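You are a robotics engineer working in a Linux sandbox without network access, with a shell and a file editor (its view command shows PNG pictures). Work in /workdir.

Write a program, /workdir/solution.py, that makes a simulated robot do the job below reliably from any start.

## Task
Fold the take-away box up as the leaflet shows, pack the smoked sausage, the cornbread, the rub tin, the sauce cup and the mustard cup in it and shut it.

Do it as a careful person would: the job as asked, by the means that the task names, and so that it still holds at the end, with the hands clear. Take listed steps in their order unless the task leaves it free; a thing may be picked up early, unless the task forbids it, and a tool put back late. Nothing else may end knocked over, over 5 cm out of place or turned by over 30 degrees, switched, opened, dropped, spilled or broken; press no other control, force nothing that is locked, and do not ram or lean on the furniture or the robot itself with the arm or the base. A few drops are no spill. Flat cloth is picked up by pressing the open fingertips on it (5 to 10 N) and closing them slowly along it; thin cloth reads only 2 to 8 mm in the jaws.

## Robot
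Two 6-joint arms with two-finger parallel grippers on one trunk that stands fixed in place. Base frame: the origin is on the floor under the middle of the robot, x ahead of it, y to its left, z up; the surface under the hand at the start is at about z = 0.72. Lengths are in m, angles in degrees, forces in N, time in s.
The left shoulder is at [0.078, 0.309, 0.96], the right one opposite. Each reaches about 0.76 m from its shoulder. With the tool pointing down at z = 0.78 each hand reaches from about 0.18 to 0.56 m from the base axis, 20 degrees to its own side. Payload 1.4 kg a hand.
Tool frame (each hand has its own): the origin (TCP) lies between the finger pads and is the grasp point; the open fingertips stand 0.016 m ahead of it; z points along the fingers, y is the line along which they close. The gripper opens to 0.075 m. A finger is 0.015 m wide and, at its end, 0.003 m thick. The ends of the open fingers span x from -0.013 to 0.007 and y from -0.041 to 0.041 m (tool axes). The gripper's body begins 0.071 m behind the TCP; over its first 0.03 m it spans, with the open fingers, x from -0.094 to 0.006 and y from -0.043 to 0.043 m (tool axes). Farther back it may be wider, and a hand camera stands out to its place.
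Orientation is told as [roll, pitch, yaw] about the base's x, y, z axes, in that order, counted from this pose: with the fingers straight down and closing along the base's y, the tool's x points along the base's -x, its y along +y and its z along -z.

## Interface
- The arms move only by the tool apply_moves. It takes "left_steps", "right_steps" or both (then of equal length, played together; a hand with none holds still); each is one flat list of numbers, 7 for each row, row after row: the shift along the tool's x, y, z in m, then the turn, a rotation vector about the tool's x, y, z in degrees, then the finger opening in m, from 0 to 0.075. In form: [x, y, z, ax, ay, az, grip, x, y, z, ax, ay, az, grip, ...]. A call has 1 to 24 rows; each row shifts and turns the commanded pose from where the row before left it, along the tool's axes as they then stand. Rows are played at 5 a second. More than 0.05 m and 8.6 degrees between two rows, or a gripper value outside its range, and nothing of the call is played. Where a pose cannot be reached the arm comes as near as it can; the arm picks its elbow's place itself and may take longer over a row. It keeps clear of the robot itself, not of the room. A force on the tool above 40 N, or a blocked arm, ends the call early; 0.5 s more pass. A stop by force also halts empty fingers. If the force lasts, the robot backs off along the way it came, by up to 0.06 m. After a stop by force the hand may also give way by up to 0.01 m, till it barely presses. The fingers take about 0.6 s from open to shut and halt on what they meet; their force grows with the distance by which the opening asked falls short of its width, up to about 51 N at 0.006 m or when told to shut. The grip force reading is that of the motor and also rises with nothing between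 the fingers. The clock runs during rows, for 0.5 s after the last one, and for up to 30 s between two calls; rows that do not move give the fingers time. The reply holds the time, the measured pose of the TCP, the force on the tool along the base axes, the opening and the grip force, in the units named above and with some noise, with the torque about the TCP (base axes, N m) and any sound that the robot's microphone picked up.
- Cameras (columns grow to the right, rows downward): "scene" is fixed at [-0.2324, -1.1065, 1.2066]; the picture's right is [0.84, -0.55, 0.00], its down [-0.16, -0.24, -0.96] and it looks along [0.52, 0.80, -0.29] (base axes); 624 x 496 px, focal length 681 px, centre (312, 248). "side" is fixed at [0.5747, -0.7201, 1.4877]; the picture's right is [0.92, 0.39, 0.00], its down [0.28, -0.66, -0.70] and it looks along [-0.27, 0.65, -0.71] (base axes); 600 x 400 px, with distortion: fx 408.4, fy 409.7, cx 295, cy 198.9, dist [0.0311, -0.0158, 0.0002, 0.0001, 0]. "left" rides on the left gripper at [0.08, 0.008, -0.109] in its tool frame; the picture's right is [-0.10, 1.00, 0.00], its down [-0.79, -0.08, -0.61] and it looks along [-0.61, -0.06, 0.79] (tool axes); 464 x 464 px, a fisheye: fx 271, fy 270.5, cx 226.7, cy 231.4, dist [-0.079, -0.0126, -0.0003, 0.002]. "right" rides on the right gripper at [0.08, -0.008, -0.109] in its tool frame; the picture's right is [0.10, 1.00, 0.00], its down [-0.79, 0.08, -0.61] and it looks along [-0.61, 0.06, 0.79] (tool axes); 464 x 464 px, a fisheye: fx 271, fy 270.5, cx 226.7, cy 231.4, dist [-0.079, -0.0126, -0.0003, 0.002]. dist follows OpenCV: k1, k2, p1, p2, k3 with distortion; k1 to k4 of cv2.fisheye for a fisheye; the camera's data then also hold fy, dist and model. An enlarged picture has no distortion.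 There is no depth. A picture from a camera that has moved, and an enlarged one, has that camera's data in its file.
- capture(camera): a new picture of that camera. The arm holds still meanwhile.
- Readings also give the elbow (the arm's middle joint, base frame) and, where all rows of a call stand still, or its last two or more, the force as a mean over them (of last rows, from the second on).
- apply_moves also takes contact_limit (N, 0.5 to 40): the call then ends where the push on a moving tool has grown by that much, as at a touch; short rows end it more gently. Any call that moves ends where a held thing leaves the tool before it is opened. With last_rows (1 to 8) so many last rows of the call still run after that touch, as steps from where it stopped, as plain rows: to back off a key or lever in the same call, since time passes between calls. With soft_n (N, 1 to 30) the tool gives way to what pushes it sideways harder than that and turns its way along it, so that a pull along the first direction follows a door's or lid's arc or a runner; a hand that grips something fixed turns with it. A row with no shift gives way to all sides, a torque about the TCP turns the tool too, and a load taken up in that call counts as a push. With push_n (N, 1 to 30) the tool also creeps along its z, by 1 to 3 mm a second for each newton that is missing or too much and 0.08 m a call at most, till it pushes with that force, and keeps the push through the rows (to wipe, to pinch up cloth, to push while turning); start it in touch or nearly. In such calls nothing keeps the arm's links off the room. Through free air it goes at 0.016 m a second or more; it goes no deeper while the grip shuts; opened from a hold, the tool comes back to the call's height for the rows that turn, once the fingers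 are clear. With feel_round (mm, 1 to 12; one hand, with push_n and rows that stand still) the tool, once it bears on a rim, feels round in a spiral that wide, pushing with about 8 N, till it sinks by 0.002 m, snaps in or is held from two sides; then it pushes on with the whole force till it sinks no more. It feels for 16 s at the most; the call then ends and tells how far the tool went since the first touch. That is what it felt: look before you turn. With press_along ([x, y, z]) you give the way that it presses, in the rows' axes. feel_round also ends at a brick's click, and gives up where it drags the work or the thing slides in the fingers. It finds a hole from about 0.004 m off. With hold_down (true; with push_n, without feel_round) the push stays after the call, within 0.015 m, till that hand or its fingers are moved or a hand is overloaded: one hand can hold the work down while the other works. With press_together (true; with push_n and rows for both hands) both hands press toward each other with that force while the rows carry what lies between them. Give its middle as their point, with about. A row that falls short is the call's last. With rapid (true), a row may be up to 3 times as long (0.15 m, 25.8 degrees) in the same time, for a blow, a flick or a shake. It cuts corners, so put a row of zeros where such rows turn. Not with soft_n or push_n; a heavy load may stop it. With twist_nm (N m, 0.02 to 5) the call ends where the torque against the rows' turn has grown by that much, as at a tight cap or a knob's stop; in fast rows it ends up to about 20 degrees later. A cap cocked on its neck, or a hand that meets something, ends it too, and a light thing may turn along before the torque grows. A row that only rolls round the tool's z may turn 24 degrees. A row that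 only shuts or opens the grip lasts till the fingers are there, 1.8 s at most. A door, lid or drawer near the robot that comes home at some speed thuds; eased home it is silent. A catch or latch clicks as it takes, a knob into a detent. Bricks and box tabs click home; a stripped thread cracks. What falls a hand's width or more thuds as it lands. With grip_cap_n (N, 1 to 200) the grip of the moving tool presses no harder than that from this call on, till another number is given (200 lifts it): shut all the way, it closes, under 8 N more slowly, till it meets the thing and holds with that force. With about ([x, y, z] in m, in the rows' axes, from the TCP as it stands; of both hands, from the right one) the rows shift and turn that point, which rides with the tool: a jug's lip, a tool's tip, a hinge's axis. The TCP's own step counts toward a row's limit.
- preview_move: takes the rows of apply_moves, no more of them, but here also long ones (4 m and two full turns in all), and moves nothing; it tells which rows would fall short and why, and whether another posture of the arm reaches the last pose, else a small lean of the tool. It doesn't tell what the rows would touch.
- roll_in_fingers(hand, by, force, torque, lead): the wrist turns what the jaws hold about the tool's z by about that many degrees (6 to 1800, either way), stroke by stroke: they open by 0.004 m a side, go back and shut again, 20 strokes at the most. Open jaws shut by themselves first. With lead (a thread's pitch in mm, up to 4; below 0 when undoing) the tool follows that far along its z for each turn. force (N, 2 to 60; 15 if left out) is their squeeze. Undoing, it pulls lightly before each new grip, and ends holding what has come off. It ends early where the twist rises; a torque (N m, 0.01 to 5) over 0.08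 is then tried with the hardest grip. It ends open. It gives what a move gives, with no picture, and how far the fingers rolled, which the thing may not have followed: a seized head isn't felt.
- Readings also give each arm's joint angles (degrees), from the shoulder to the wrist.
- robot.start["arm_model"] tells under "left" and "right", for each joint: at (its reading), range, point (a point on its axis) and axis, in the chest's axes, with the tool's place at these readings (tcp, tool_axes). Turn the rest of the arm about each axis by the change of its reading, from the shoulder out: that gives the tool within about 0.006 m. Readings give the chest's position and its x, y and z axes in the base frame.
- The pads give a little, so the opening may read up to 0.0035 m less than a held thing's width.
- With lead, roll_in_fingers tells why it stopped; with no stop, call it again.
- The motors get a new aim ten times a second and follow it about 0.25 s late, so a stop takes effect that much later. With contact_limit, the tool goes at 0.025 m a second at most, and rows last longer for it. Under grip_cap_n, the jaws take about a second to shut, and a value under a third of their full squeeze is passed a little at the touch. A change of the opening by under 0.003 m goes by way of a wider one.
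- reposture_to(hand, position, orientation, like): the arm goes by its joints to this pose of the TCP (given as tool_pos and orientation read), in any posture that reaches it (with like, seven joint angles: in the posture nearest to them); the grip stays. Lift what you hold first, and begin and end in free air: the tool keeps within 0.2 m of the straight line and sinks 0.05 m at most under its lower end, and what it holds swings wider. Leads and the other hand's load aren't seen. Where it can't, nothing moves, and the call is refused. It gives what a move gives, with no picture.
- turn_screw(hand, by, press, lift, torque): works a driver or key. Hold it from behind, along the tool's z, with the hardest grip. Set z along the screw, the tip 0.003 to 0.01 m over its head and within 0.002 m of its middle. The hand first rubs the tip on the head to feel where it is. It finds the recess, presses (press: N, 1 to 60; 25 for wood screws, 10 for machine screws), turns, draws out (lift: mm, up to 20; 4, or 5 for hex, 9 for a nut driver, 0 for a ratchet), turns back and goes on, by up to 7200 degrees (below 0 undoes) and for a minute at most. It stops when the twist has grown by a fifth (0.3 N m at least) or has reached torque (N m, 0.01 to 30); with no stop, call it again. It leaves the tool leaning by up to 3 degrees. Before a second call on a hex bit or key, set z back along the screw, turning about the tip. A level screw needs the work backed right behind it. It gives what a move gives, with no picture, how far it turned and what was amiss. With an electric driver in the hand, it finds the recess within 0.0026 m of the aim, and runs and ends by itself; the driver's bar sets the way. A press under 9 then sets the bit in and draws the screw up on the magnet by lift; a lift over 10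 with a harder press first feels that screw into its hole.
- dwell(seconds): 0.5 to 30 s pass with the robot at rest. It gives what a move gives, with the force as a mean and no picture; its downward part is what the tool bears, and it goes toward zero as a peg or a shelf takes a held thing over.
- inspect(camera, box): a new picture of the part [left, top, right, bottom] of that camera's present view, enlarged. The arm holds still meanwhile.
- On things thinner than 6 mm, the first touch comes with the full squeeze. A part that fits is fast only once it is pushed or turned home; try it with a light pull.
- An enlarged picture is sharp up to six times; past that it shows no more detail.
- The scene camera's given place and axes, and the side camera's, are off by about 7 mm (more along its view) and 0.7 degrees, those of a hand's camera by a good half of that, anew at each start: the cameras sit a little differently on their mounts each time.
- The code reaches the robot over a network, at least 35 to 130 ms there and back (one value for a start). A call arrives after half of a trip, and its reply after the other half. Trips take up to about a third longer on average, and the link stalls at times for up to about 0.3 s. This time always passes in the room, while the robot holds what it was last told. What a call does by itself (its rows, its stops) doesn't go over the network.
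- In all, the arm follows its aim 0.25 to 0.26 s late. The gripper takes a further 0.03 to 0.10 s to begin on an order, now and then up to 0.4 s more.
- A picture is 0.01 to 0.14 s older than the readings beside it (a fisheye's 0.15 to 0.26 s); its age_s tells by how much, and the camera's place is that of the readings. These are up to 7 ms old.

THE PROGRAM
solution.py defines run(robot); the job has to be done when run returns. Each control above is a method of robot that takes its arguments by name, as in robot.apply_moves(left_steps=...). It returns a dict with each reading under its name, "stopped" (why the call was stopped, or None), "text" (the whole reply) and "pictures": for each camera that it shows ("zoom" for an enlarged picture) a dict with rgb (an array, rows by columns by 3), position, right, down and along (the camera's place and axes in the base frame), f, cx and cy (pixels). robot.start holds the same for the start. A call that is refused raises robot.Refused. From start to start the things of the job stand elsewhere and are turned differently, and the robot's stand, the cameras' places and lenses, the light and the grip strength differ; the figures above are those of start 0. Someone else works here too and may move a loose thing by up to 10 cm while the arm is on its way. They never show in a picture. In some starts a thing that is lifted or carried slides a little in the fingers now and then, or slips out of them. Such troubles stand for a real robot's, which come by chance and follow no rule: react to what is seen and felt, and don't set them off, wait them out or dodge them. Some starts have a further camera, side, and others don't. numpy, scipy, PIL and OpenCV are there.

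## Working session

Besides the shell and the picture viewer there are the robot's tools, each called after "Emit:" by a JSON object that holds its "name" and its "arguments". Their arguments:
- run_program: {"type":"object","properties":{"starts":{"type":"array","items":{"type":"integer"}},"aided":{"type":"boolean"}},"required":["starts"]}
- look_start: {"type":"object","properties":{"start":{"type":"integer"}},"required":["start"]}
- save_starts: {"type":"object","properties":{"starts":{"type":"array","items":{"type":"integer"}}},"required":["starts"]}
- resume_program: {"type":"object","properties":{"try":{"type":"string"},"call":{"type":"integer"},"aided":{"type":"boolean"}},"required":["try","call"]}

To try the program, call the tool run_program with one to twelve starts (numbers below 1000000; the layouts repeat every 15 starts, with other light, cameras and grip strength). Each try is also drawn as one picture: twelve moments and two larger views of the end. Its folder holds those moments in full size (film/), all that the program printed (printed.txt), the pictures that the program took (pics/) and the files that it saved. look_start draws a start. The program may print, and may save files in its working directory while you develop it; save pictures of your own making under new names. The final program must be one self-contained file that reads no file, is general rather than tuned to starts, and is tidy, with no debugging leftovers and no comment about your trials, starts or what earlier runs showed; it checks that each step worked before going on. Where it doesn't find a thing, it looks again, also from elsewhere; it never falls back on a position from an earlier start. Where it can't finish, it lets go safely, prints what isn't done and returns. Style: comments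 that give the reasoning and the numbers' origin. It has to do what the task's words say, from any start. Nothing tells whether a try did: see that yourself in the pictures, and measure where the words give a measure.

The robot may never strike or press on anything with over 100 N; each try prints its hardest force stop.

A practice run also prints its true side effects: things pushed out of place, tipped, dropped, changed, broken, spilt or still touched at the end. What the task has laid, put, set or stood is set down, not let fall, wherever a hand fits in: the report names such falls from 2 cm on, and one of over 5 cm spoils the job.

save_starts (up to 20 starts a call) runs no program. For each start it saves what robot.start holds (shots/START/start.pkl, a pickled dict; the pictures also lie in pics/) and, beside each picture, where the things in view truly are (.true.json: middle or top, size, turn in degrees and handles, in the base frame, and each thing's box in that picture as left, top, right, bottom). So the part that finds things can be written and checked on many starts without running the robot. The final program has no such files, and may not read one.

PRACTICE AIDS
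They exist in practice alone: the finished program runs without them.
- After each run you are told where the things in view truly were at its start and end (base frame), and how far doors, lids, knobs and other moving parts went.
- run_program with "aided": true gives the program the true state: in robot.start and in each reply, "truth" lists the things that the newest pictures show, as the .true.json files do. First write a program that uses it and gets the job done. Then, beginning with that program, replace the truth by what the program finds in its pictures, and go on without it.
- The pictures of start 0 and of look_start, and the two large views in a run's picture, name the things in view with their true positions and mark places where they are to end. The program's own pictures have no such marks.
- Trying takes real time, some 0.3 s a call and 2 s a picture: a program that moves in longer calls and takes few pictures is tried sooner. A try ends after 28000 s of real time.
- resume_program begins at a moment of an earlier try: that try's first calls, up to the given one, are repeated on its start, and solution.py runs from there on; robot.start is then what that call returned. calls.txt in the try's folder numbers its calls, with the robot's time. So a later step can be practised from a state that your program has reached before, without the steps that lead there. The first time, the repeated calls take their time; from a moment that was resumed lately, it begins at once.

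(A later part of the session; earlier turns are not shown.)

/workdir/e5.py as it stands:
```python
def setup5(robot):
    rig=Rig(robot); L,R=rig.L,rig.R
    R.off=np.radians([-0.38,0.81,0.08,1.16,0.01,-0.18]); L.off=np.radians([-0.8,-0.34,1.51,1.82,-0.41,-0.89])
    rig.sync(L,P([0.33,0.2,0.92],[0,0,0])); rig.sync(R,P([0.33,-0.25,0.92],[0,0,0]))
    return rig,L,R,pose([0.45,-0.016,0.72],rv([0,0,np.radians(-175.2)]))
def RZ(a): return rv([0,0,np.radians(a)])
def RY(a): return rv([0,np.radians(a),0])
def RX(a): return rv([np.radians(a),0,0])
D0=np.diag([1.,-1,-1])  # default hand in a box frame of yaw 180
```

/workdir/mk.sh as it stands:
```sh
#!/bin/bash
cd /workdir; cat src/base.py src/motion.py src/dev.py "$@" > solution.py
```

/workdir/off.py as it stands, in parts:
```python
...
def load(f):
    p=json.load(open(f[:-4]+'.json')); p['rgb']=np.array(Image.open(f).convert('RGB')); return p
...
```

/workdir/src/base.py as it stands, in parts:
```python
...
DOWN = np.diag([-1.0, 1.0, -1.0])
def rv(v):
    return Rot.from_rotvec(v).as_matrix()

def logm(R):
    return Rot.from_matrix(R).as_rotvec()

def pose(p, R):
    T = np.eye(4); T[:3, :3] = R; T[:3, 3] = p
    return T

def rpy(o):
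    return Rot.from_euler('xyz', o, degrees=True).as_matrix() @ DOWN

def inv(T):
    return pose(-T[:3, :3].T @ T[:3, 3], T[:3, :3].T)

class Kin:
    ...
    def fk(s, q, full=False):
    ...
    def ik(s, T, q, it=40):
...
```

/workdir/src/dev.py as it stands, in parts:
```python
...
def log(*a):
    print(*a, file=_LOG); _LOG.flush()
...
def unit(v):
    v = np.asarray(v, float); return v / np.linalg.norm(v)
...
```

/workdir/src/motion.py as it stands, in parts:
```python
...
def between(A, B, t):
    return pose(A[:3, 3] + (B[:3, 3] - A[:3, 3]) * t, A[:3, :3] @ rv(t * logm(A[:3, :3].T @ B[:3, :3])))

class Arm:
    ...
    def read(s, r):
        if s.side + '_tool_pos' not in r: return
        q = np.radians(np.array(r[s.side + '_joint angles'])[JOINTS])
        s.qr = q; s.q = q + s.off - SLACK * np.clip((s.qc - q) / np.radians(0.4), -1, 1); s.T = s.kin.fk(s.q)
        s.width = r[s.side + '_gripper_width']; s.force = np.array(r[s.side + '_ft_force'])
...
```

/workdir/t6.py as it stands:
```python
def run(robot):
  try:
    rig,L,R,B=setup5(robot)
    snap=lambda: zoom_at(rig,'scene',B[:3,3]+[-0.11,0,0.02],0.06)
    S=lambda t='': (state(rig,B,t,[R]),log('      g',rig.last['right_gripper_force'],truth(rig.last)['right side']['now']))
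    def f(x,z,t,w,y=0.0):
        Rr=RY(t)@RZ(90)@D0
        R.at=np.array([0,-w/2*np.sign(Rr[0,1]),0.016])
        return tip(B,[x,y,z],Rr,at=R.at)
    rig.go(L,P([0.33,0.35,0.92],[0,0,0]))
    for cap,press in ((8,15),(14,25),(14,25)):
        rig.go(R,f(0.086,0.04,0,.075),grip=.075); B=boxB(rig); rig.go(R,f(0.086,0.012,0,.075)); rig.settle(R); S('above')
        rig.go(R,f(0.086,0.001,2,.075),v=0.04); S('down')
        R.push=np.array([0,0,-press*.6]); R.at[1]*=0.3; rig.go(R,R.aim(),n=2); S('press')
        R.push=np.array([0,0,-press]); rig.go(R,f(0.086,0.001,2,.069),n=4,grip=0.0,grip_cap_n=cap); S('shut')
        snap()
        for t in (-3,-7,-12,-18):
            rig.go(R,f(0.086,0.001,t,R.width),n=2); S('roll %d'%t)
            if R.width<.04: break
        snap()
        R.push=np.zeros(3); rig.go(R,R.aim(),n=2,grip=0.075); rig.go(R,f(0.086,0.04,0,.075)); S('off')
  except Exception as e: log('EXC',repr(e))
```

```bash
cd /workdir
cat > t7.py <<'E'
import time
def rows(A,Bs,g):
    o=[]
    for B in Bs:
        D=inv(A)@B; A=B; o+=[float(x) for x in np.r_[D[:3,3],np.degrees(logm(D[:3,:3])),g]]
    return o
def run(robot):
  try:
    rig,L,R,B=setup5(robot); rng=np.random.default_rng(0)
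    A={a:a.kin.fk(a.qc) for a in (L,R)}
    def rnd(arm,sg,c):
        while 1:
            T=pose(c+rng.uniform(-1,1,3)*[.03,.03,.02],RZ(rng.uniform(0,360))@RX(rng.uniform(0,50)))
            T[:3,:3]=rv(unit([*rng.normal(size=2),0])*np.radians(rng.uniform(0,50)))@RZ(rng.uniform(-150,150))@DOWN
            q=arm.qc
            for t in (.25,.5,.75,1):
                q,e=arm.kin.ik(between(A[arm],T,t),q)
                if e>1e-4 or (q<arm.kin.lim[:,0]+.03).any() or (q>arm.kin.lim[:,1]-.03).any(): break
            else: return T
    for k in range(12):
        TL=rnd(L,1,np.array([.42,.08,.78])); TR=rnd(R,-1,np.array([.42,-.08,.78]))
        r=robot.preview_move(left_steps=rows(A[L],[TL,TL],.075),right_steps=rows(A[R],[A[R],TR],.075))
        log(k,{a:b for a,b in r.items() if a!='pictures'})
  except Exception as e: log('EXC',repr(e))
E
./mk.sh e5.py t7.py
```

```text
(no output)
```

Emit:
{"name": "run_program", "arguments": {"starts": [5]}}

```text
start 5: the program ran to its end; ended at 3 s after 14 calls; force stops 0; side effects: none; picture: runs/016_start5/film.png
truly, at the start (base frame, m): take-away box middle [0.45, -0.016, 0.721], turned -175.0 degrees; smoked sausage middle [0.361, 0.318, 0.739], turned 168.0 degrees; take-away box inside top [0.45, -0.018, 0.723], turned -175.0 degrees; cornbread middle [0.479, 0.293, 0.741], turned 78.0 degrees; rub tin middle [0.501, -0.447, 0.739], turned -97.0 degrees; sauce cup middle [0.332, -0.426, 0.742], turned -97.0 degrees; mustard cup middle [0.416, -0.437, 0.742], turned -97.0 degrees; take-away box right lid wing middle [0.352, -0.255, 0.721], turned to 0.0 degrees (shut 90.0, open 0.0); take-away box lid flap middle [0.478, -0.347, 0.721], turned to 0.0 degrees (shut 90.0, open 0.0);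 take-away box lid middle [0.469, -0.242, 0.721], turned to 0.0 degrees (shut 90.0, open 0.0); sauce board middle [0.416, -0.437, 0.724], turned -97.0 degrees; take-away box right front ear middle [0.313, 0.087, 0.721], turned to -0.0 degrees (shut 90.0, open 0.0); take-away box right back ear middle [0.332, -0.142, 0.721], turned to 0.0 degrees (shut 90.0, open 0.0); take-away box right side middle [0.322, -0.027, 0.721], turned to 0.0 degrees (shut 90.0, open 0.0); take-away box back wall middle [0.46, -0.132, 0.721], turned to -0.0 degrees (shut 90.0, open 0.0); take-away box left lid wing middle [0.587, -0.235, 0.721], turned to 0.0 degrees (shut 90.0, open 0.0)
truly, at the end (base frame, m): take-away box middle [0.45, -0.016, 0.721], turned -175.0 degrees; smoked sausage middle [0.361, 0.318, 0.739], turned 168.0 degrees; take-away box inside top [0.45, -0.018, 0.723], turned -175.0 degrees; cornbread middle [0.479, 0.293, 0.741], turned 78.0 degrees; rub tin middle [0.501, -0.447, 0.739], turned -97.0 degrees; sauce cup middle [0.332, -0.426, 0.742], turned -97.0 degrees; mustard cup middle [0.416, -0.437, 0.742], turned -97.0 degrees; take-away box right lid wing middle [0.352, -0.255, 0.721], turned to 0.0 degrees (shut 90.0, open 0.0); take-away box right back ear middle [0.332, -0.142, 0.721], turned to 0.0 degrees (shut 90.0, open 0.0); take-away box inner wall middle [0.435, 0.158, 0.721], turned to -0.0 degrees (shut 90.0, open 0.0); take-away box right front ear middle [0.313, 0.087, 0.721], turned to -0.0 degrees (shut 90.0, open 0.0); serving board middle [0.405, 0.308, 0.725], turned 78.0 degrees; take-away box wall top middle [0.438, 0.129, 0.721], turned to -0.0 degrees (shut 90.0, open 0.0); take-away box lid middle [0.469, -0.242, 0.721], turned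 to 0.0 degrees (shut 90.0, open 0.0); take-away box front wall middle [0.44, 0.099, 0.721], turned to -0.0 degrees (shut 90.0, open 0.0); take-away box back wall middle [0.46, -0.132, 0.721], turned to -0.0 degrees (shut 90.0, open 0.0)
truly, parts that move: take-away box right lid wing turns from 90 (shut) to 0 (open) degrees: 0 at the start, 0 to 0 on the way, 0 at the end; take-away box lid flap turns from 90 (shut) to 0 (open) degrees: 0 at the start, 0 to 0 on the way, 0 at the end; take-away box lid turns from 90 (shut) to 0 (open) degrees: 0 at the start, 0 to 0 on the way, 0 at the end; take-away box right front ear turns from 90 (shut) to 0 (open) degrees: -0 at the start, -0 to -0 on the way, -0 at the end; take-away box right back ear turns from 90 (shut) to 0 (open) degrees: 0 at the start, 0 to 0 on the way, 0 at the end; take-away box right side turns from 90 (shut) to 0 (open) degrees: 0 at the start, 0 to 0 on the way, 0 at the end; take-away box back wall turns from 90 (shut) to 0 (open) degrees: -0 at the start, -0 to -0 on the way, -0 at the end; take-away box left lid wing turns from 90 (shut) to 0 (open) degrees: 0 at the start, 0 to 0 on the way, 0 at the end
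```

```bash
cd /workdir; cat runs/016*/log.txt | cut -c1-700; cat runs/016*/calls.txt | tail -3
```

```text
0 {'stopped': None, 'text': 'every row is in reach', 'every row is in reach': ''}
1 {'stopped': None, 'text': 'right hand would fall short: row 2 (row 2: the arm would meet the other arm; short by 0.138 m and 78.0 degrees; another posture of the arm reaches the last pose)', 'right hand would fall short': 'row 2 (row 2: the arm would meet the other arm; short by 0.138 m and 78.0 degrees; another posture of the arm reaches the last pose)'}
2 {'stopped': None, 'text': 'every row is in reach', 'every row is in reach': ''}
3 {'stopped': None, 'text': 'every row is in reach', 'every row is in reach': ''}
4 {'stopped': None, 'text': 'right hand would fall short: row 2 (row 2: the arm would meet the other arm; short by 0.051 m and 7.0 degrees; another posture of the arm reaches the last pose)', 'right hand would fall short': 'row 2 (row 2: the arm would meet the other arm; short by 0.051 m and 7.0 degrees; another posture of the arm reaches the last pose)'}
5 {'stopped': None, 'text': 'every row is in reach', 'every row is in reach': ''}
6 {'stopped': None, 'text': 'right hand would fall short: row 2 (row 2: the arm would meet the other arm; short by 0.083 m and 45.0 degrees; another posture of the arm reaches the last pose)', 'right hand would fall short': 'row 2 (row 2: the arm would meet the other arm; short by 0.083 m and 45.0 degrees; another posture of the arm reaches the last pose)'}
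7 {'stopped': None, 'text': 'right hand would fall short: row 2 (row 2: the arm would meet the other arm; short by 0.049 m and 23.0 degrees; another posture of the arm reaches the last pose)', 'right hand would fall short': 'row 2 (row 2: the arm would meet the other arm; short by 0.049 m and 23.0 degrees; another posture of the arm reaches the last pose)'}
8 {'stopped': None, 'text': 'every row is in reach', 'every row is in reach': ''}
9 {'stopped': None, 'text': 'every row is in reach', 'every row is in reach': ''}
10 {'stopped': None, 'text': 'every row is in reach', 'every row is in reach': ''}
11 {'stopped': None, 'text': 'right hand would fall short: row 2 (row 2: the arm would meet the other arm; short by 0.02 m and 1.0 degrees; another posture of the arm reaches the last pose)', 'right hand would fall short': 'row 2 (row 2: the arm would meet the other arm; short by 0.02 m and 1.0 degrees; another posture of the arm reaches the last pose)'}
12 2.9 s preview_move
13 3.0 s preview_move
14 3.1 s preview_move
```

```bash
cd /workdir && python3 - <<'E'
s=open('t7.py').read()
i=s.index("    for k in range(12)")
s=s[:i]+'''    data=[]
    for k in range(1100):
        c=np.array([rng.uniform(.28,.55),rng.uniform(-.15,.15),.78]); d=rng.normal(size=3)*[.06,.04,.01]+[0,.04,0]
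        g=[float(rng.choice([0.005,.075])) for _ in 'ab']
        if k%5==4: c[0]=rng.uniform(.15,.3); d=np.array([0,.2,0]); c[1]=rng.choice([-.2,.2])+rng.uniform(-.1,.1)
        TL=rnd(L,1,c+d); TR=rnd(R,-1,c-d)
        if TL is None or TR is None: continue
        if k%2: r=robot.preview_move(left_steps=rows(A[L],[TL,TL],g[0]),right_steps=rows(A[R],[A[R],TR],g[1]))
        else: r=robot.preview_move(left_steps=rows(A[L],[A[L],TL],g[0]),right_steps=rows(A[R],[TR,TR],g[1]))
        data.append((k%2,TL,TR,g,r['text']))
    pickle.dump((A[L],A[R],L.qc,R.qc,data,{k:v for k,v in robot.start.items() if k!='pictures'}),open('guard.pkl','wb'))
  except Exception as e: log('EXC',repr(e))
'''
s=s.replace("while 1:","for _ in range(40):")
open('t7.py','w').write(s)
E
./mk.sh e5.py t7.py
```

```text
(no output)
```

Emit:
{"name": "run_program", "arguments": {"starts": [5], "aided": true}}

```text
start 5: the program ran to its end; ended at 114 s after 1085 calls; force stops 0; side effects: none; picture: runs/017_start5/film.png
truly, at the start (base frame, m): take-away box middle [0.45, -0.016, 0.721], turned -175.0 degrees; smoked sausage middle [0.361, 0.318, 0.739], turned 168.0 degrees; take-away box inside top [0.45, -0.018, 0.723], turned -175.0 degrees; cornbread middle [0.479, 0.293, 0.741], turned 78.0 degrees; rub tin middle [0.501, -0.447, 0.739], turned -97.0 degrees; sauce cup middle [0.332, -0.426, 0.742], turned -97.0 degrees; mustard cup middle [0.416, -0.437, 0.742], turned -97.0 degrees; take-away box right lid wing middle [0.352, -0.255, 0.721], turned to 0.0 degrees (shut 90.0, open 0.0); take-away box lid flap middle [0.478, -0.347, 0.721], turned to 0.0 degrees (shut 90.0, open 0.0); take-away box lid middle [0.469, -0.242, 0.721], turned to 0.0 degrees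 (shut 90.0, open 0.0); sauce board middle [0.416, -0.437, 0.724], turned -97.0 degrees; take-away box right front ear middle [0.313, 0.087, 0.721], turned to -0.0 degrees (shut 90.0, open 0.0); take-away box right back ear middle [0.332, -0.142, 0.721], turned to 0.0 degrees (shut 90.0, open 0.0); take-away box right side middle [0.322, -0.027, 0.721], turned to 0.0 degrees (shut 90.0, open 0.0); take-away box back wall middle [0.46, -0.132, 0.721], turned to -0.0 degrees (shut 90.0, open 0.0); take-away box left lid wing middle [0.587, -0.235, 0.721], turned to 0.0 degrees (shut 90.0, open 0.0)
truly, at the end (base frame, m): take-away box middle [0.45, -0.016, 0.721], turned -175.0 degrees; smoked sausage middle [0.361, 0.318, 0.739], turned 168.0 degrees; take-away box inside top [0.45, -0.018, 0.723], turned -175.0 degrees; cornbread middle [0.479, 0.293, 0.741], turned 78.0 degrees; rub tin middle [0.501, -0.447, 0.739], turned -97.0 degrees; sauce cup middle [0.332, -0.426, 0.742], turned -97.0 degrees; mustard cup middle [0.416, -0.437, 0.742], turned -97.0 degrees; take-away box right lid wing middle [0.352, -0.255, 0.721], turned to 0.0 degrees (shut 90.0, open 0.0); take-away box right back ear middle [0.332, -0.142, 0.721], turned to 0.0 degrees (shut 90.0, open 0.0); take-away box inner wall middle [0.435, 0.158, 0.721], turned to -0.0 degrees (shut 90.0, open 0.0); take-away box right front ear middle [0.313, 0.087, 0.721], turned to -0.0 degrees (shut 90.0, open 0.0); serving board middle [0.405, 0.308, 0.725], turned 78.0 degrees; take-away box wall top middle [0.438, 0.129, 0.721], turned to -0.0 degrees (shut 90.0, open 0.0); take-away box lid middle [0.469, -0.242, 0.721], turned to 0.0 degrees (shut 90.0, open 0.0); take-away box front wall middle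 [0.44, 0.099, 0.721], turned to -0.0 degrees (shut 90.0, open 0.0); take-away box back wall middle [0.46, -0.132, 0.721], turned to -0.0 degrees (shut 90.0, open 0.0)
truly, parts that move: take-away box right lid wing turns from 90 (shut) to 0 (open) degrees: 0 at the start, 0 to 0 on the way, 0 at the end; take-away box lid flap turns from 90 (shut) to 0 (open) degrees: 0 at the start, 0 to 0 on the way, 0 at the end; take-away box lid turns from 90 (shut) to 0 (open) degrees: 0 at the start, 0 to 0 on the way, 0 at the end; take-away box right front ear turns from 90 (shut) to 0 (open) degrees: -0 at the start, -0 to -0 on the way, -0 at the end; take-away box right back ear turns from 90 (shut) to 0 (open) degrees: 0 at the start, 0 to 0 on the way, 0 at the end; take-away box right side turns from 90 (shut) to 0 (open) degrees: 0 at the start, 0 to 0 on the way, 0 at the end; take-away box back wall turns from 90 (shut) to 0 (open) degrees: -0 at the start, -0 to -0 on the way, -0 at the end; take-away box left lid wing turns from 90 (shut) to 0 (open) degrees: 0 at the start, 0 to 0 on the way, 0 at the end
```

```bash
cd /workdir; cat runs/017*/log.txt; python3 - <<'E'
import pickle,glob,re,collections
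AL,AR,qL,qR,data,st=pickle.load(open(glob.glob('runs/017*/guard.pkl')[0],'rb'))
c=collections.Counter(re.sub(r'[\d.]+ m and [\d.]+ degrees.*?\)','',d[4])[:230] for d in data)
for k,v in c.most_common(14): print(v,k)
print(st['arm_model']['right'])
E
```

```text
480 every row is in reach
194 right hand would fall short: row 2 (row 2: the arm would meet the other arm; short by 
169 left hand would fall short: row 2 (row 2: the arm would meet the other arm; short by 
38 right hand would fall short: row 2 (row 2: the arm would meet the robot's body; short by 
36 left hand would fall short: row 2 (row 2: the arm would meet the robot's body; short by 
right hand would fall short: row 1, 2 (row 1: the arm would meet the robot's body; short by 
29 left hand would fall short: row 1, 2 (row 1: the arm would meet the robot's body; short by 
28 left hand would fall short: row 1, 2 (row 1: the arm would meet the robot's body; short by 
right hand would fall short: row 2 (row 2: the arm would meet the robot's body; short by 
25 left hand would fall short: row 2 (row 2: the arm would meet the robot's body; short by 
25 right hand would fall short: row 1, 2 (row 1: the arm would meet the robot's body; short by 
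19 left hand would fall short: row 2 (row 2: the arm would meet the other arm; short by 
right hand would fall short: row 1, 2 (row 1: the arm would meet the other arm; short by 
13 left hand would fall short: row 1, 2 (row 1: the arm would meet the other arm; short by 
right hand would fall short: row 2 (row 2: the arm would meet the other arm; short by 
9 right hand would fall short: row 1, 2 (row 1: the arm would meet the other arm; short by 
7 left hand would fall short: row 2 (row 2: the arm would meet the other arm; short by 
right hand would fall short: row 1, 2 (row 1: the arm would meet the robot's body; short by 
5 left hand would fall short: row 2 (row 2: the arm would meet the other arm; short by 
right hand would fall short: row 1 (row 1: the arm would meet the other arm; short by 
{'at': [-1.04, 21.97, 0.0, 89.37, 68.31, 89.08, -2.38], 'range': [[-148.0, 173.0], [-88.0, 118.0], [0.0, 0.0], [2.0, 175.0], [-88.0, 88.0], [2.0, 178.0], [-118.0, 118.0]], 'point': [[0.06, -0.3, -0.0409], [0.08, -0.3003, 0.0], [0.08, -0.3003, 0.0], [0.1788, -0.3021, 0.2448], [0.4287, -0.3067, 0.2115], [0.4687, -0.3074, 0.1378], [0.4294, -0.3062, 0.1023]], 'axis': [[0.0, 0.0, 1.0], [0.0182, 0.9998, 0.0], [0.0, 0.0, 0.0], [0.0182, 0.9998, 0.0], [0.0182, 0.9998, 0.0], [-0.9998, 0.0182, -0.0061], [0.0063, 0.0159, -0.9999]], 'slides': [False, False, False, False, False, False, False], 'tcp': [0.3863, -0.3051, -0.029], 'tool_axes': [[-0.9997, -0.0234, -0.0067], [-0.0235, 0.9996, 0.0158], [0.0063, 0.0159, -0.9999]]}
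```

```bash
cd /workdir
cat > tmp/kin_t.py <<'E'
import pickle,sys,numpy as np
sys.path.insert(0,'src'); from base import *
from scipy.optimize import least_squares
def Rax(a,i):
    a=np.asarray(a,float); R=np.zeros(a.shape+(3,3)); j,k=(i+1)%3,(i+2)%3
    R[...,i,i]=1; R[...,j,j]=R[...,k,k]=np.cos(a); R[...,k,j]=np.sin(a); R[...,j,k]=-np.sin(a); return R
def fk(q,s,p):
    r0,L1,L2,d,L3,tx,tz=p
    A=Rax(s*q[0],2); a=np.array([q[1],q[1]+q[2]-d,q[1]+q[2]+q[3]]); L=np.array([L1,L2,L3])
    W=np.array([.06,-.3*s,0])+A@[r0+L@np.sin(a),0,L@np.cos(a)]
    R=A@Rax(a[2]-np.pi,1)@Rax(-s*(q[4]-np.pi/2),0)@DOWN@Rax(s*q[5],2)
    return W+R@[tx,0,tz],R
S=[pickle.load(open('shots/%d/start.pkl'%i,'rb')) for i in range(15)]
print([ (s['chest position']) for s in S]); print({str(s['chest axes']) for s in S})
def res(p):
    o=[]
    for st in S:
        for side,s in (('left',-1),('right',1)):
            k=Kin(st,side); rng=np.random.default_rng(0)
            for _ in range(4):
                q=k.at+rng.normal(size=6)*.4; T=k.fk(q); P,R=fk(q,s,p)
                o+=[P+[0,0,.96]-T[:3,3],.1*logm(R@T[:3,:3].T)]
    return np.array(o).ravel()
r=least_squares(res,[.02,.264,.2522,.2402,.0738,.0437,.1667]); print(r.x,np.abs(r.fun).max(),r.fun.std())
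for st in S[:5]:
    for side,s in (('left',-1),('right',1)):
        q=np.radians(np.array(st[side+'_joint angles'])[[0,1,3,4,5,6]]); P,R=fk(q,s,r.x); print((P+[0,0,.96]-st[side+'_tool_pos']).round(4),np.degrees(logm(R@rpy(st[side+'_orientation']).T)).round(2))
print(S[0]['arm_model']['left']['range'])
E
python3 tmp/kin_t.py
```

```text
[[0.0001, -0.0002, 0.9599], [-0.0002, 0.0, 0.9599], [0.0002, -0.0001, 0.96], [0.0, 0.0001, 0.96], [-0.0, 0.0001, 0.96], [0.0, -0.0001, 0.9601], [0.0, 0.0001, 0.9601], [-0.0001, -0.0001, 0.96], [-0.0, -0.0, 0.96], [-0.0001, 0.0001, 0.9601], [0.0001, 0.0, 0.96], [0.0001, 0.0001, 0.9599], [0.0002, 0.0, 0.9602], [0.0001, 0.0001, 0.96], [0.0, 0.0001, 0.96]]
{'[[1.0, 0.0, 0.0], [0.0, 1.0, 0.0], [0.0, 0.0, 1.0]]', '[[1.0, -0.0002, 0.0], [0.0002, 1.0, 0.0], [0.0, 0.0, 1.0]]'}
[0.02001334 0.2640019  0.25225222 0.24017833 0.0739888  0.04399861
 0.16631129] 0.00030094406160996456 7.160945682494397e-05
[-0.0001 -0.     -0.0001] [ 0.05  0.06 -0.1 ]
[0.     0.0001 0.    ] [ 0.07 -0.01 -0.1 ]
[ 0.     -0.0001 -0.    ] [ 0.01  0.   -0.  ]
[0.     0.     0.0001] [-0.07 -0.02  0.  ]
[-0.     -0.0001  0.0003] [-0.06  0.02 -0.  ]
[0.0002 0.0003 0.0003] [ 0.    0.02 -0.  ]
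[-0.     -0.0004 -0.0003] [-0.1  0.1 -0.1]
[-0.0001 -0.     -0.0005] [ 0.06  0.08 -0.  ]
[-0.      0.     -0.0002] [ 0.02  0.01 -0.  ]
[ 0.      0.0001 -0.    ] [0.03 0.01 0.  ]
[[-148.0, 173.0], [-88.0, 118.0], [0.0, 0.0], [2.0, 175.0], [-88.0, 88.0], [2.0, 178.0], [-118.0, 118.0]]
```

```bash
cd /workdir && mkdir -p old && cp -r src old/src0 && cat > src/kin.py <<'E'
import numpy as np
from scipy.spatial.transform import Rotation as Rot

rad = np.radians
DOWN = np.diag([-1.0, 1.0, -1.0])
LINKS = np.array([0.264, 0.25225, 0.074])
CRANK = 0.24018
WRIST = np.array([0.044, 0.0, 0.1663])
LIMITS = rad([[-148, -88, 2, -88, 2, -118], [173, 118, 175, 88, 178, 118]])


def turn(axis, a):
    """Rotation matrices about the x (0), y (1) or z (2) axis by the angles a."""
    a = np.asarray(a, float)
    R = np.zeros(a.shape + (3, 3))
    j, k = (axis + 1) % 3, (axis + 2) % 3
    R[..., axis, axis] = 1
    R[..., j, j] = R[..., k, k] = np.cos(a)
    R[..., k, j] = np.sin(a)
    R[..., j, k] = -np.sin(a)
    return R


def RX(deg): return turn(0, rad(deg))
def RY(deg): return turn(1, rad(deg))
def RZ(deg): return turn(2, rad(deg))
def rv(v): return Rot.from_rotvec(v).as_matrix()
def logm(R): return Rot.from_matrix(R).as_rotvec()
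def norm(v): return np.linalg.norm(v, axis=-1)
def unit(v): return np.asarray(v, float) / norm(v)[..., None]
def mul(R, v): return (R @ np.asarray(v, float)[..., None])[..., 0]
def apply(T, p): return mul(T[..., :3, :3], p) + T[..., :3, 3]


def pose(p, R=np.eye(3)):
    p = np.asarray(p, float)
    T = np.zeros(np.broadcast_shapes(p.shape[:-1], R.shape[:-2]) + (4, 4))
    T[..., :3, :3], T[..., :3, 3], T[..., 3, 3] = R, p, 1
    return T


def inv(T):
    R = np.swapaxes(T[..., :3, :3], -1, -2)
    return pose(-mul(R, T[..., :3, 3]), R)


def between(A, B, t):
    return pose(A[:3, 3] + np.multiply.outer(t, B[:3, 3] - A[:3, 3]),
                A[:3, :3] @ rv(np.multiply.outer(t, logm(A[:3, :3].T @ B[:3, :3]))))


def frames(q, s):
    """Poses of upper arm, forearm, the two wrist links and the tool; s is 1 for the right arm, -1 for the left."""
    A = turn(2, s * q[..., 0])
    p = np.array([0.06, -0.3 * s, 0.96]) + 0.02 * A[..., 0]
    out = []
    for a, length in zip((q[..., 1], q[..., 1] + q[..., 2] - CRANK, q[..., 1:4].sum(-1)), LINKS):
        R = A @ turn(1, a)
        out.append(pose(p, R))
        p = p + length * R[..., 2]
    R = R @ turn(0, s * (q[..., 4] - np.pi / 2))
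    out.append(pose(p, R))
    R = R @ turn(2, s * q[..., 5])
    return out + [pose(p + R @ WRIST, R)]


def fk(q, s):
    return frames(q, s)[4]


def jacobian(q, s):
    F = frames(q, s)
    axes = np.array([[0, 0, s], F[0][:3, 1], F[1][:3, 1], F[2][:3, 1], s * F[3][:3, 0], s * F[3][:3, 2]])
    points = np.array([[0.06, -0.3 * s, 0]] + [F[i][:3, 3] for i in (0, 1, 2, 3, 3)])
    return np.vstack([np.cross(axes, F[4][:3, 3] - points).T, axes.T])


def ik(T, s):
    """Joint angles (elbow up) for tool poses, and how far the worst joint is from its end (below 0: out of reach)."""
    W = T[..., :3, 3] - T[..., :3, :3] @ WRIST - [0.06, -0.3 * s, 0.96]
    az = np.arctan2(W[..., 1], W[..., 0])
    M = turn(2, -az) @ T[..., :3, :3]
    pitch = np.arctan2(M[..., 0, 2], M[..., 2, 2]) % (2 * np.pi)
    u = np.hypot(W[..., 0], W[..., 1]) - 0.02 - LINKS[2] * np.sin(pitch)
    v = W[..., 2] - LINKS[2] * np.cos(pitch)
    c = (u * u + v * v - LINKS[0] ** 2 - LINKS[1] ** 2) / (2 * LINKS[0] * LINKS[1])
    bend = np.arccos(np.clip(c, -1, 1))
    q2 = np.arctan2(u, v) - np.arctan2(LINKS[1] * np.sin(bend), LINKS[0] + LINKS[1] * np.cos(bend))
    q = np.stack([s * az, q2, bend + CRANK, pitch - q2 - bend - CRANK,
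                  np.pi / 2 - s * np.arcsin(np.clip(M[..., 1, 2], -1, 1)), s * np.arctan2(M[..., 1, 0], M[..., 1, 1])], -1)
    room = np.minimum(q - LIMITS[0], LIMITS[1] - q).min(-1)
    return q, np.minimum(room, np.where(c < 1, bend - 0.25, 0.75 - c))
E
cat > tmp/kin_t2.py <<'E'
import pickle,sys,numpy as np
sys.path.insert(0,'src'); from kin import *
import base
st=pickle.load(open('shots/3/start.pkl','rb')); rng=np.random.default_rng(0)
for side,s in (('left',-1),('right',1)):
    k=base.Kin(st,side); q=k.at+rng.normal(size=6)*.3; T,J,_=k.fk(q,True)
    print(np.abs(T-fk(q,s)).max(),np.abs(J-jacobian(q,s)).max(),np.abs(ik(T,s)[0]-q).max(),ik(T,s)[1])
E
python3 tmp/kin_t2.py
```

```text
0.00010370887578822763 7.592720275719639e-05 0.00024983070473422186 0.27132701615236865
0.00015473305973262574 9.413804885594068e-05 0.000261678105457408 0.4738113298750659
```

```bash
cd /workdir && cat > tmp/guard.py <<'E'
import pickle,sys,glob,re,numpy as np
sys.path.insert(0,'src'); from kin import *
np.set_printoptions(precision=3,suppress=True,linewidth=160)
AL,AR,qL,qR,data,st=pickle.load(open(glob.glob('runs/017*/guard.pkl')[0],'rb'))
S=[];BD=[]
for k,TL,TR,g,t in data:
    if t.startswith('every'): S.append((ik(TL,-1)[0],ik(TR,1)[0],g,0)); BD+= [(ik(TL,-1)[0],-1,g[0],0),(ik(TR,1)[0],1,g[1],0)]; continue
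    ms=re.findall(r'(left|right) hand would fall short: [^(]*\(row (\d): the arm would meet (the other arm|the robot.s body); short by ([\d.]+) m and ([\d.]+)',t)
    for side,row,what,dm,da in ms:
        A,T=(AL,TL) if side=='left' else (AR,TR); s=-1 if side=='left' else 1
        L=norm(T[:3,3]-A[:3,3]); an=np.degrees(norm(logm(A[:3,:3].T@T[:3,:3])))
        f=1-float(dm)/L
        if abs(float(da)-an*(1-f))>2.5 or f<.02: continue
        X=between(A,T,f); q=ik(X,s)[0]
        if 'body' in what: BD.append((q,s,g[s>0],1))
        elif len(ms)==1 and row=='2' and (s>0)==bool(k): S.append((ik(TL,-1)[0],q,g,1) if s>0 else (q,ik(TR,1)[0],g,1))
QL=np.array([s[0] for s in S]);QR=np.array([s[1] for s in S]);G=np.array([s[2] for s in S]);Y=np.array([s[3] for s in S])
print(len(S),Y.sum(),len(BD),sum(b[3] for b in BD))
# link, x,y,z,r, finger sign
SP=np.array([[0,0,0,.176,.04,0],[1,0,0,0,.045,0],[1,0,0,.07,.035,0],[1,0,0,.13,.035,0],[1,0,0,.19,.035,0],[2,0,0,0,.038,0],[2,-.04,0,.03,.03,0],[2,-.055,0,.074,.033,0],[2,-.02,0,.074,.033,0],
 [3,0,0,.0,.03,0],[3,0,0,.045,.035,0],[4,-.044,0,-.095,.035,0],[4,-.075,.02,-.08,.025,0],[4,-.075,-.02,-.08,.025,0],[4,-.015,.02,-.08,.025,0],[4,-.015,-.02,-.08,.025,0],[4,.09,0,-.112,.018,0],[4,.05,0,-.11,.012,0],[4,.015,0,-.11,.015,0],
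 [4,0,0,.005,.01,1],[4,0,0,.005,.01,-1],[4,-.012,.005,-.025,.018,1],[4,-.012,-.005,-.025,.018,-1],[4,-.05,.005,-.05,.02,1],[4,-.05,-.005,-.05,.02,-1]])
li=SP[:,0].astype(int)
FL=np.stack(frames(QL,-1),1)[:,li];FR=np.stack(frames(QR,1),1)[:,li]
def cen(F,p,g,s): 
    c=p[None,:,:3]*[1,s,1]+(s*SP[:,5]*g[:,None]/2)[...,None]*[0,1,0]; return apply(F,c)
def clear(p,grad=False):
    a,b=cen(FL,p,G[:,0],-1),cen(FR,p,G[:,1],1); D=a[:,:,None]-b[:,None]; d=norm(D); c=(d-p[:,3][:,None]-p[:,3]).reshape(len(a),-1)
    m=c.min(1)
    if not grad: return m
    w=np.exp(-(c-m[:,None])/.002); w/=w.sum(1,keepdims=True); w=w.reshape(d.shape); U=D/d[...,None]*w[...,None]
    J=np.zeros((len(a),len(p),4)); J[...,3]=-w.sum(1)-w.sum(2)
    J[...,:3]=np.einsum('nki,nkij->nkj',U.sum(2),FL[...,:3,:3])*[1,-1,1]-np.einsum('nki,nkij->nkj',U.sum(1),FR[...,:3,:3])
    return m,J.reshape(len(a),-1)
pc=lambda v:np.percentile(v,[0,2,10,25,50,75,90,98,100])*1e3
p0=SP[:,1:5].copy(); m=clear(p0); print('bound',pc(m[Y==1]),'free',pc(m[Y==0]))
p=p0.copy(); p[:,3]+=np.median(m[Y==1])/2; p0=p.copy()
for it in range(40):
    m,J=clear(p,True); r=np.where(Y==1,m,np.minimum(m,0)); w=np.where((Y==1)|(m<0),1/np.sqrt(1+(r/.005)**2),0)
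    lam=.15; dp=np.linalg.solve(J.T@(J*w[:,None])+(lam+.5)*np.eye(J.shape[1]),-J.T@(w*r)-lam*(p-p0).ravel()); p+=dp.reshape(-1,4)
m=clear(p); print('bound',pc(m[Y==1]),'free',pc(m[Y==0])); print(np.c_[SP[:,0],p,SP[:,5]])
pickle.dump((SP,p,BD),open('tmp/guard.pkl','wb'))
E
python3 tmp/guard.py
```

```text
838 358 1217 257
bound [-36.541 -29.104 -15.441  -1.433  13.012  24.068  32.023  43.351  46.687] free [-34.567 -25.399  -5.227  18.868  53.226 113.248 230.317 314.994 363.386]
bound [-10.721  -6.238  -4.     -1.927   0.014   1.997   3.999  10.966  15.83 ] free [ -7.114  -1.624   3.791  18.728  47.931 100.852 211.092 295.175 366.654]
[[ 0.     0.    -0.     0.176  0.047  0.   ]
 [ 1.     0.005  0.003  0.001  0.057  0.   ]
 [ 1.    -0.014  0.015  0.069  0.046  0.   ]
 [ 1.    -0.001 -0.002  0.128  0.038  0.   ]
 [ 1.    -0.005 -0.004  0.193  0.036  0.   ]
 [ 2.    -0.001  0.     0.004  0.05   0.   ]
 [ 2.    -0.064 -0.002  0.054  0.035  0.   ]
 [ 2.    -0.076  0.006  0.079  0.026  0.   ]
 [ 2.    -0.038 -0.012  0.074  0.039  0.   ]
 [ 3.     0.003 -0.005 -0.005  0.035  0.   ]
 [ 3.    -0.001  0.005  0.02   0.025  0.   ]
 [ 4.    -0.045  0.004 -0.106  0.012  0.   ]
 [ 4.    -0.09   0.06  -0.058  0.008  0.   ]
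 [ 4.    -0.095 -0.033 -0.079  0.011  0.   ]
 [ 4.    -0.017  0.063 -0.062  0.009  0.   ]
 [ 4.    -0.008 -0.022 -0.081  0.014  0.   ]
 [ 4.     0.089 -0.002 -0.122  0.01   0.   ]
 [ 4.     0.052 -0.001 -0.11   0.004  0.   ]
 [ 4.     0.02  -0.002 -0.12   0.006  0.   ]
 [ 4.     0.001  0.002  0.012  0.006  1.   ]
 [ 4.    -0.006  0.011  0.015  0.008 -1.   ]
 [ 4.    -0.012  0.012 -0.031  0.011  1.   ]
 [ 4.    -0.016 -0.001 -0.022  0.009 -1.   ]
 [ 4.    -0.059  0.021 -0.05   0.009  1.   ]
 [ 4.    -0.054 -0.01  -0.049  0.01  -1.   ]]
```

```bash
cd /workdir && python3 - <<'E'
s=open('tmp/guard.py').read()
i=s.index('SP=np.array'); j=s.index('li=SP')
s=s[:i]+'''l=[[0,0,0,.176,.047,0],[1,0,0,0,.055,0],[1,-.014,0,.07,.046,0],[1,0,0,.13,.038,0],[1,0,0,.19,.036,0],[2,0,0,0.004,.05,0],[2,-.064,0,.054,.035,0],[2,-.076,0,.079,.028,0],[2,-.038,0,.074,.039,0],[3,0,0,-.005,.035,0],[3,0,0,.045,.03,0]]
l+=[[4,x,y,-.086,.016,0] for x in (-.08,-.044,-.008) for y in (-.028,.028)]+[[4,.089,0,-.115,.015,0],[4,.055,0,-.11,.007,0],[4,.022,0,-.11,.008,0]]
for f in (1,-1): l+=[[4,0,.002*f,.01,.006,f],[4,-.005,.005*f,-.012,.008,f],[4,-.03,.008*f,-.03,.009,f],[4,-.004,.01*f,-.045,.012,f],[4,-.045,.011*f,-.05,.012,f],[4,-.083,.011*f,-.055,.012,f]]
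SP=np.array(l)
'''+s[j:]
s=s.replace("p=p0.copy(); p[:,3]+=np.median(m[Y==1])/2; p0=p.copy()","p=p0.copy()")
s=s.replace("lam=.15;","lam=np.repeat(np.where(li==4,3.,.3),4)*np.tile([1,3,1,1],len(li));").replace("(lam+.5)*np.eye(J.shape[1])","np.diag(lam+.5)")
s+='''
from scipy.optimize import least_squares
C=np.array([cen(np.stack(frames(q,s),0)[None,li],p,np.array([g]),s)[0] for q,s,g,y in BD])[:,3:]; yb=np.array([b[3] for b in BD]); r=p[3:,3]
def cb(v):
    x,z0,z1,y=v; d=np.stack([C[...,0]-x,np.abs(C[...,1])-y,np.maximum(z0-C[...,2],C[...,2]-z1)],-1)
    return (norm(np.maximum(d,0))+np.minimum(d.max(-1),0)-r).min(1)
o=least_squares(lambda v:np.where(yb==1,cb(v),np.minimum(cb(v),0)),[.14,.8,.9,.4],loss='soft_l1',f_scale=.004); m=cb(o.x); print(o.x,pc(m[yb==1]),pc(m[yb==0]))
for i in np.argsort(-m*yb)[:8]: print(m[i],np.degrees(BD[i][0]),fk(BD[i][0],BD[i][1])[:3,3])
'''
open('tmp/guard.py','w').write(s)
E
python3 tmp/guard.py
```

```text
838 358 1217 257
bound [-30.097 -18.737 -12.069  -5.27    1.028   6.429  23.098  35.044  38.835] free [-23.079 -15.353  -1.855  15.548  48.823 109.205 220.728 308.332 360.033]
bound [-20.428 -11.997  -6.018  -2.841   0.082   3.168   6.322  19.663  35.71 ] free [-21.356  -8.465   0.788  18.976  51.106 111.324 217.139 300.518 365.523]
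[[ 0.     0.    -0.     0.176  0.047  0.   ]
 [ 1.     0.002  0.     0.     0.056  0.   ]
 [ 1.    -0.015 -0.     0.07   0.044  0.   ]
 [ 1.     0.005 -0.001  0.125  0.037  0.   ]
 [ 1.    -0.003 -0.001  0.193  0.032  0.   ]
 [ 2.    -0.005 -0.002  0.002  0.05   0.   ]
 [ 2.    -0.069 -0.001  0.053  0.034  0.   ]
 [ 2.    -0.081  0.005  0.078  0.024  0.   ]
 [ 2.    -0.057 -0.009  0.079  0.037  0.   ]
 [ 3.     0.001 -0.002 -0.005  0.038  0.   ]
 [ 3.    -0.002 -0.001  0.038  0.019  0.   ]
 [ 4.    -0.08  -0.028 -0.086  0.011  0.   ]
 [ 4.    -0.08   0.043 -0.07   0.02   0.   ]
 [ 4.    -0.044 -0.028 -0.087  0.013  0.   ]
 [ 4.    -0.043  0.028 -0.087  0.01   0.   ]
 [ 4.    -0.009 -0.028 -0.085  0.014  0.   ]
 [ 4.    -0.006  0.029 -0.087  0.009  0.   ]
 [ 4.     0.089 -0.001 -0.117  0.009  0.   ]
 [ 4.     0.056 -0.001 -0.11   0.002  0.   ]
 [ 4.     0.021 -0.    -0.112  0.004  0.   ]
 [ 4.     0.001  0.002  0.011  0.005  1.   ]
 [ 4.    -0.006  0.005 -0.013  0.005  1.   ]
 [ 4.    -0.029  0.008 -0.03   0.008  1.   ]
 [ 4.    -0.     0.011 -0.046  0.008  1.   ]
 [ 4.    -0.046  0.012 -0.051  0.01   1.   ]
 [ 4.    -0.084  0.014 -0.057  0.012  1.   ]
 [ 4.     0.    -0.002  0.01   0.005 -1.   ]
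 [ 4.    -0.004 -0.005 -0.012  0.006 -1.   ]
 [ 4.    -0.03  -0.008 -0.031  0.008 -1.   ]
 [ 4.    -0.005 -0.01  -0.045  0.009 -1.   ]
 [ 4.    -0.046 -0.011 -0.05   0.01  -1.   ]
 [ 4.    -0.083 -0.014 -0.054  0.008 -1.   ]]
[ 0.171 -0.475  0.864  0.439] [-18.682  -9.089  -6.823  -4.873  -0.563   9.053  22.579  28.788  59.982] [-15.057   1.428  26.668  67.718 151.224 210.176 246.492 272.599 285.637]
0.05998218993418716 [ -2.41   -7.101 145.959  33.434 109.363   6.612] [0.239 0.358 0.841]
0.057893933539409775 [ -4.341  -6.239 141.854  41.227  91.947   6.215] [0.235 0.314 0.847]
0.042028956809155 [  4.697  -3.149 142.08   42.145  94.429  12.675] [ 0.224 -0.29   0.839]
0.03832949556042561 [-20.344   0.666 144.098  35.773  89.035   0.331] [ 0.218 -0.355  0.819]
0.029529483708880665 [-35.621   6.124 140.399  37.599  87.199  19.679] [0.215 0.383 0.815]
0.02898615159315771 [ 61.643  21.5   117.312  39.288 105.205   8.442] [0.229 0.065 0.823]
0.027332294860386606 [  5.25   -8.428 152.779  32.09   88.729 -46.558] [0.22  0.314 0.815]
0.02728253911549136 [ 11.796   2.293 140.181  46.174  92.417  -3.298] [0.207 0.279 0.835]
```

```bash
cd /workdir && python3 - <<'E'
s=open('tmp/guard.py').read()
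s=s.replace("c=p[None,:,:3]*[1,s,1]+(s*SP","c=p[None,:,:3]+(SP").replace("*[1,-1,1]-np.einsum","-np.einsum")
s=s.replace("np.where(li==4,3.,.3)","np.where(li==4,.25,.25)").replace("[1,3,1,1]","[1,1,1,2]")
s=s.replace("x,z0,z1,y=v;","x,z0,z1,y,rb,zb=v;").replace("    return (norm(np.maximum(d,0))+np.minimum(d.max(-1),0)-r).min(1)","    e=norm(np.stack([C[...,0]-.06,np.abs(C[...,1])-.3,np.maximum(C[...,2]-zb,0)],-1))-rb\n    return (np.minimum(e,norm(np.maximum(d,0))+np.minimum(d.max(-1),0))-r).min(1)").replace("[.14,.8,.9,.4]","[.16,.8,.87,.43,.07,.96]")
open('tmp/guard.py','w').write(s)
E
python3 tmp/guard.py
```

```text
838 358 1217 257
bound [-30.097 -18.737 -12.069  -5.27    1.028   6.429  23.098  35.044  38.835] free [-23.079 -15.353  -1.855  15.548  48.823 109.205 220.728 308.332 360.033]
bound [-11.732  -7.82   -3.827  -2.001  -0.088   1.777   4.96   13.85   22.876] free [-10.99   -2.007   3.067  16.197  46.927 105.901 212.62  300.484 365.159]
[[ 0.     0.    -0.     0.176  0.047  0.   ]
 [ 1.     0.003  0.003  0.001  0.057  0.   ]
 [ 1.    -0.014  0.     0.07   0.046  0.   ]
 [ 1.     0.007 -0.001  0.127  0.039  0.   ]
 [ 1.    -0.002 -0.001  0.193  0.033  0.   ]
 [ 2.    -0.001 -0.002  0.003  0.051  0.   ]
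 [ 2.    -0.067 -0.003  0.054  0.033  0.   ]
 [ 2.    -0.072 -0.001  0.079  0.032  0.   ]
 [ 2.    -0.04  -0.002  0.066  0.03   0.   ]
 [ 3.     0.003 -0.     0.     0.033  0.   ]
 [ 3.    -0.001 -0.003  0.039  0.02   0.   ]
 [ 4.    -0.085 -0.056 -0.07   0.014  0.   ]
 [ 4.    -0.092  0.027 -0.08   0.01   0.   ]
 [ 4.    -0.043 -0.025 -0.094  0.009  0.   ]
 [ 4.    -0.05   0.061 -0.063  0.011  0.   ]
 [ 4.     0.003 -0.036 -0.082  0.011  0.   ]
 [ 4.    -0.01   0.029 -0.079  0.006  0.   ]
 [ 4.     0.092  0.    -0.125  0.007  0.   ]
 [ 4.     0.059 -0.001 -0.108  0.007  0.   ]
 [ 4.     0.022 -0.002 -0.117  0.004  0.   ]
 [ 4.     0.004  0.002  0.014  0.005  1.   ]
 [ 4.    -0.002  0.01  -0.013  0.004  1.   ]
 [ 4.    -0.03   0.005 -0.03   0.006  1.   ]
 [ 4.     0.004  0.018 -0.054  0.008  1.   ]
 [ 4.    -0.042  0.009 -0.053  0.006  1.   ]
 [ 4.    -0.089  0.019 -0.055  0.009  1.   ]
 [ 4.     0.005 -0.003  0.024  0.007 -1.   ]
 [ 4.    -0.002 -0.006 -0.015  0.005 -1.   ]
 [ 4.    -0.028 -0.006 -0.03   0.005 -1.   ]
 [ 4.     0.004 -0.011 -0.051  0.009 -1.   ]
 [ 4.    -0.051 -0.02  -0.053  0.008 -1.   ]
 [ 4.    -0.082 -0.024 -0.053  0.006 -1.   ]]
[0.165 0.803 0.87  0.449 0.069 0.99 ] [-15.954 -10.554  -7.355  -4.493  -0.635   5.874  15.079  24.824  27.803] [ -9.651   1.19   28.571  70.808 151.22  204.371 243.967 271.366 287.5  ]
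0.027803364664484822 [ 39.134  34.559 119.494  48.291  76.375  82.313] [ 0.195 -0.085  0.777]
0.026816757018690428 [ 51.417  14.127 126.768  40.338  88.328 -15.859] [0.214 0.118 0.824]
0.026275340175380503 [-29.161  -3.04  147.156  39.532  76.198  28.587] [ 0.216 -0.318  0.833]
0.025537881004133005 [-23.623  -8.913 149.498  33.075 102.299  36.233] [ 0.214 -0.378  0.825]
0.025455831012144804 [-27.783  -1.805 141.534  39.88  106.938  27.05 ] [0.204 0.409 0.837]
0.024953779078460567 [ 48.368  36.437 106.911  44.866  48.918 -53.667] [ 0.207 -0.011  0.795]
0.023872354538589283 [-35.621   6.124 140.399  37.599  87.199  19.679] [0.215 0.383 0.815]
0.022668755146083297 [-17.824   6.671 143.083  39.738  98.098 -65.71 ] [ 0.202 -0.412  0.814]
```

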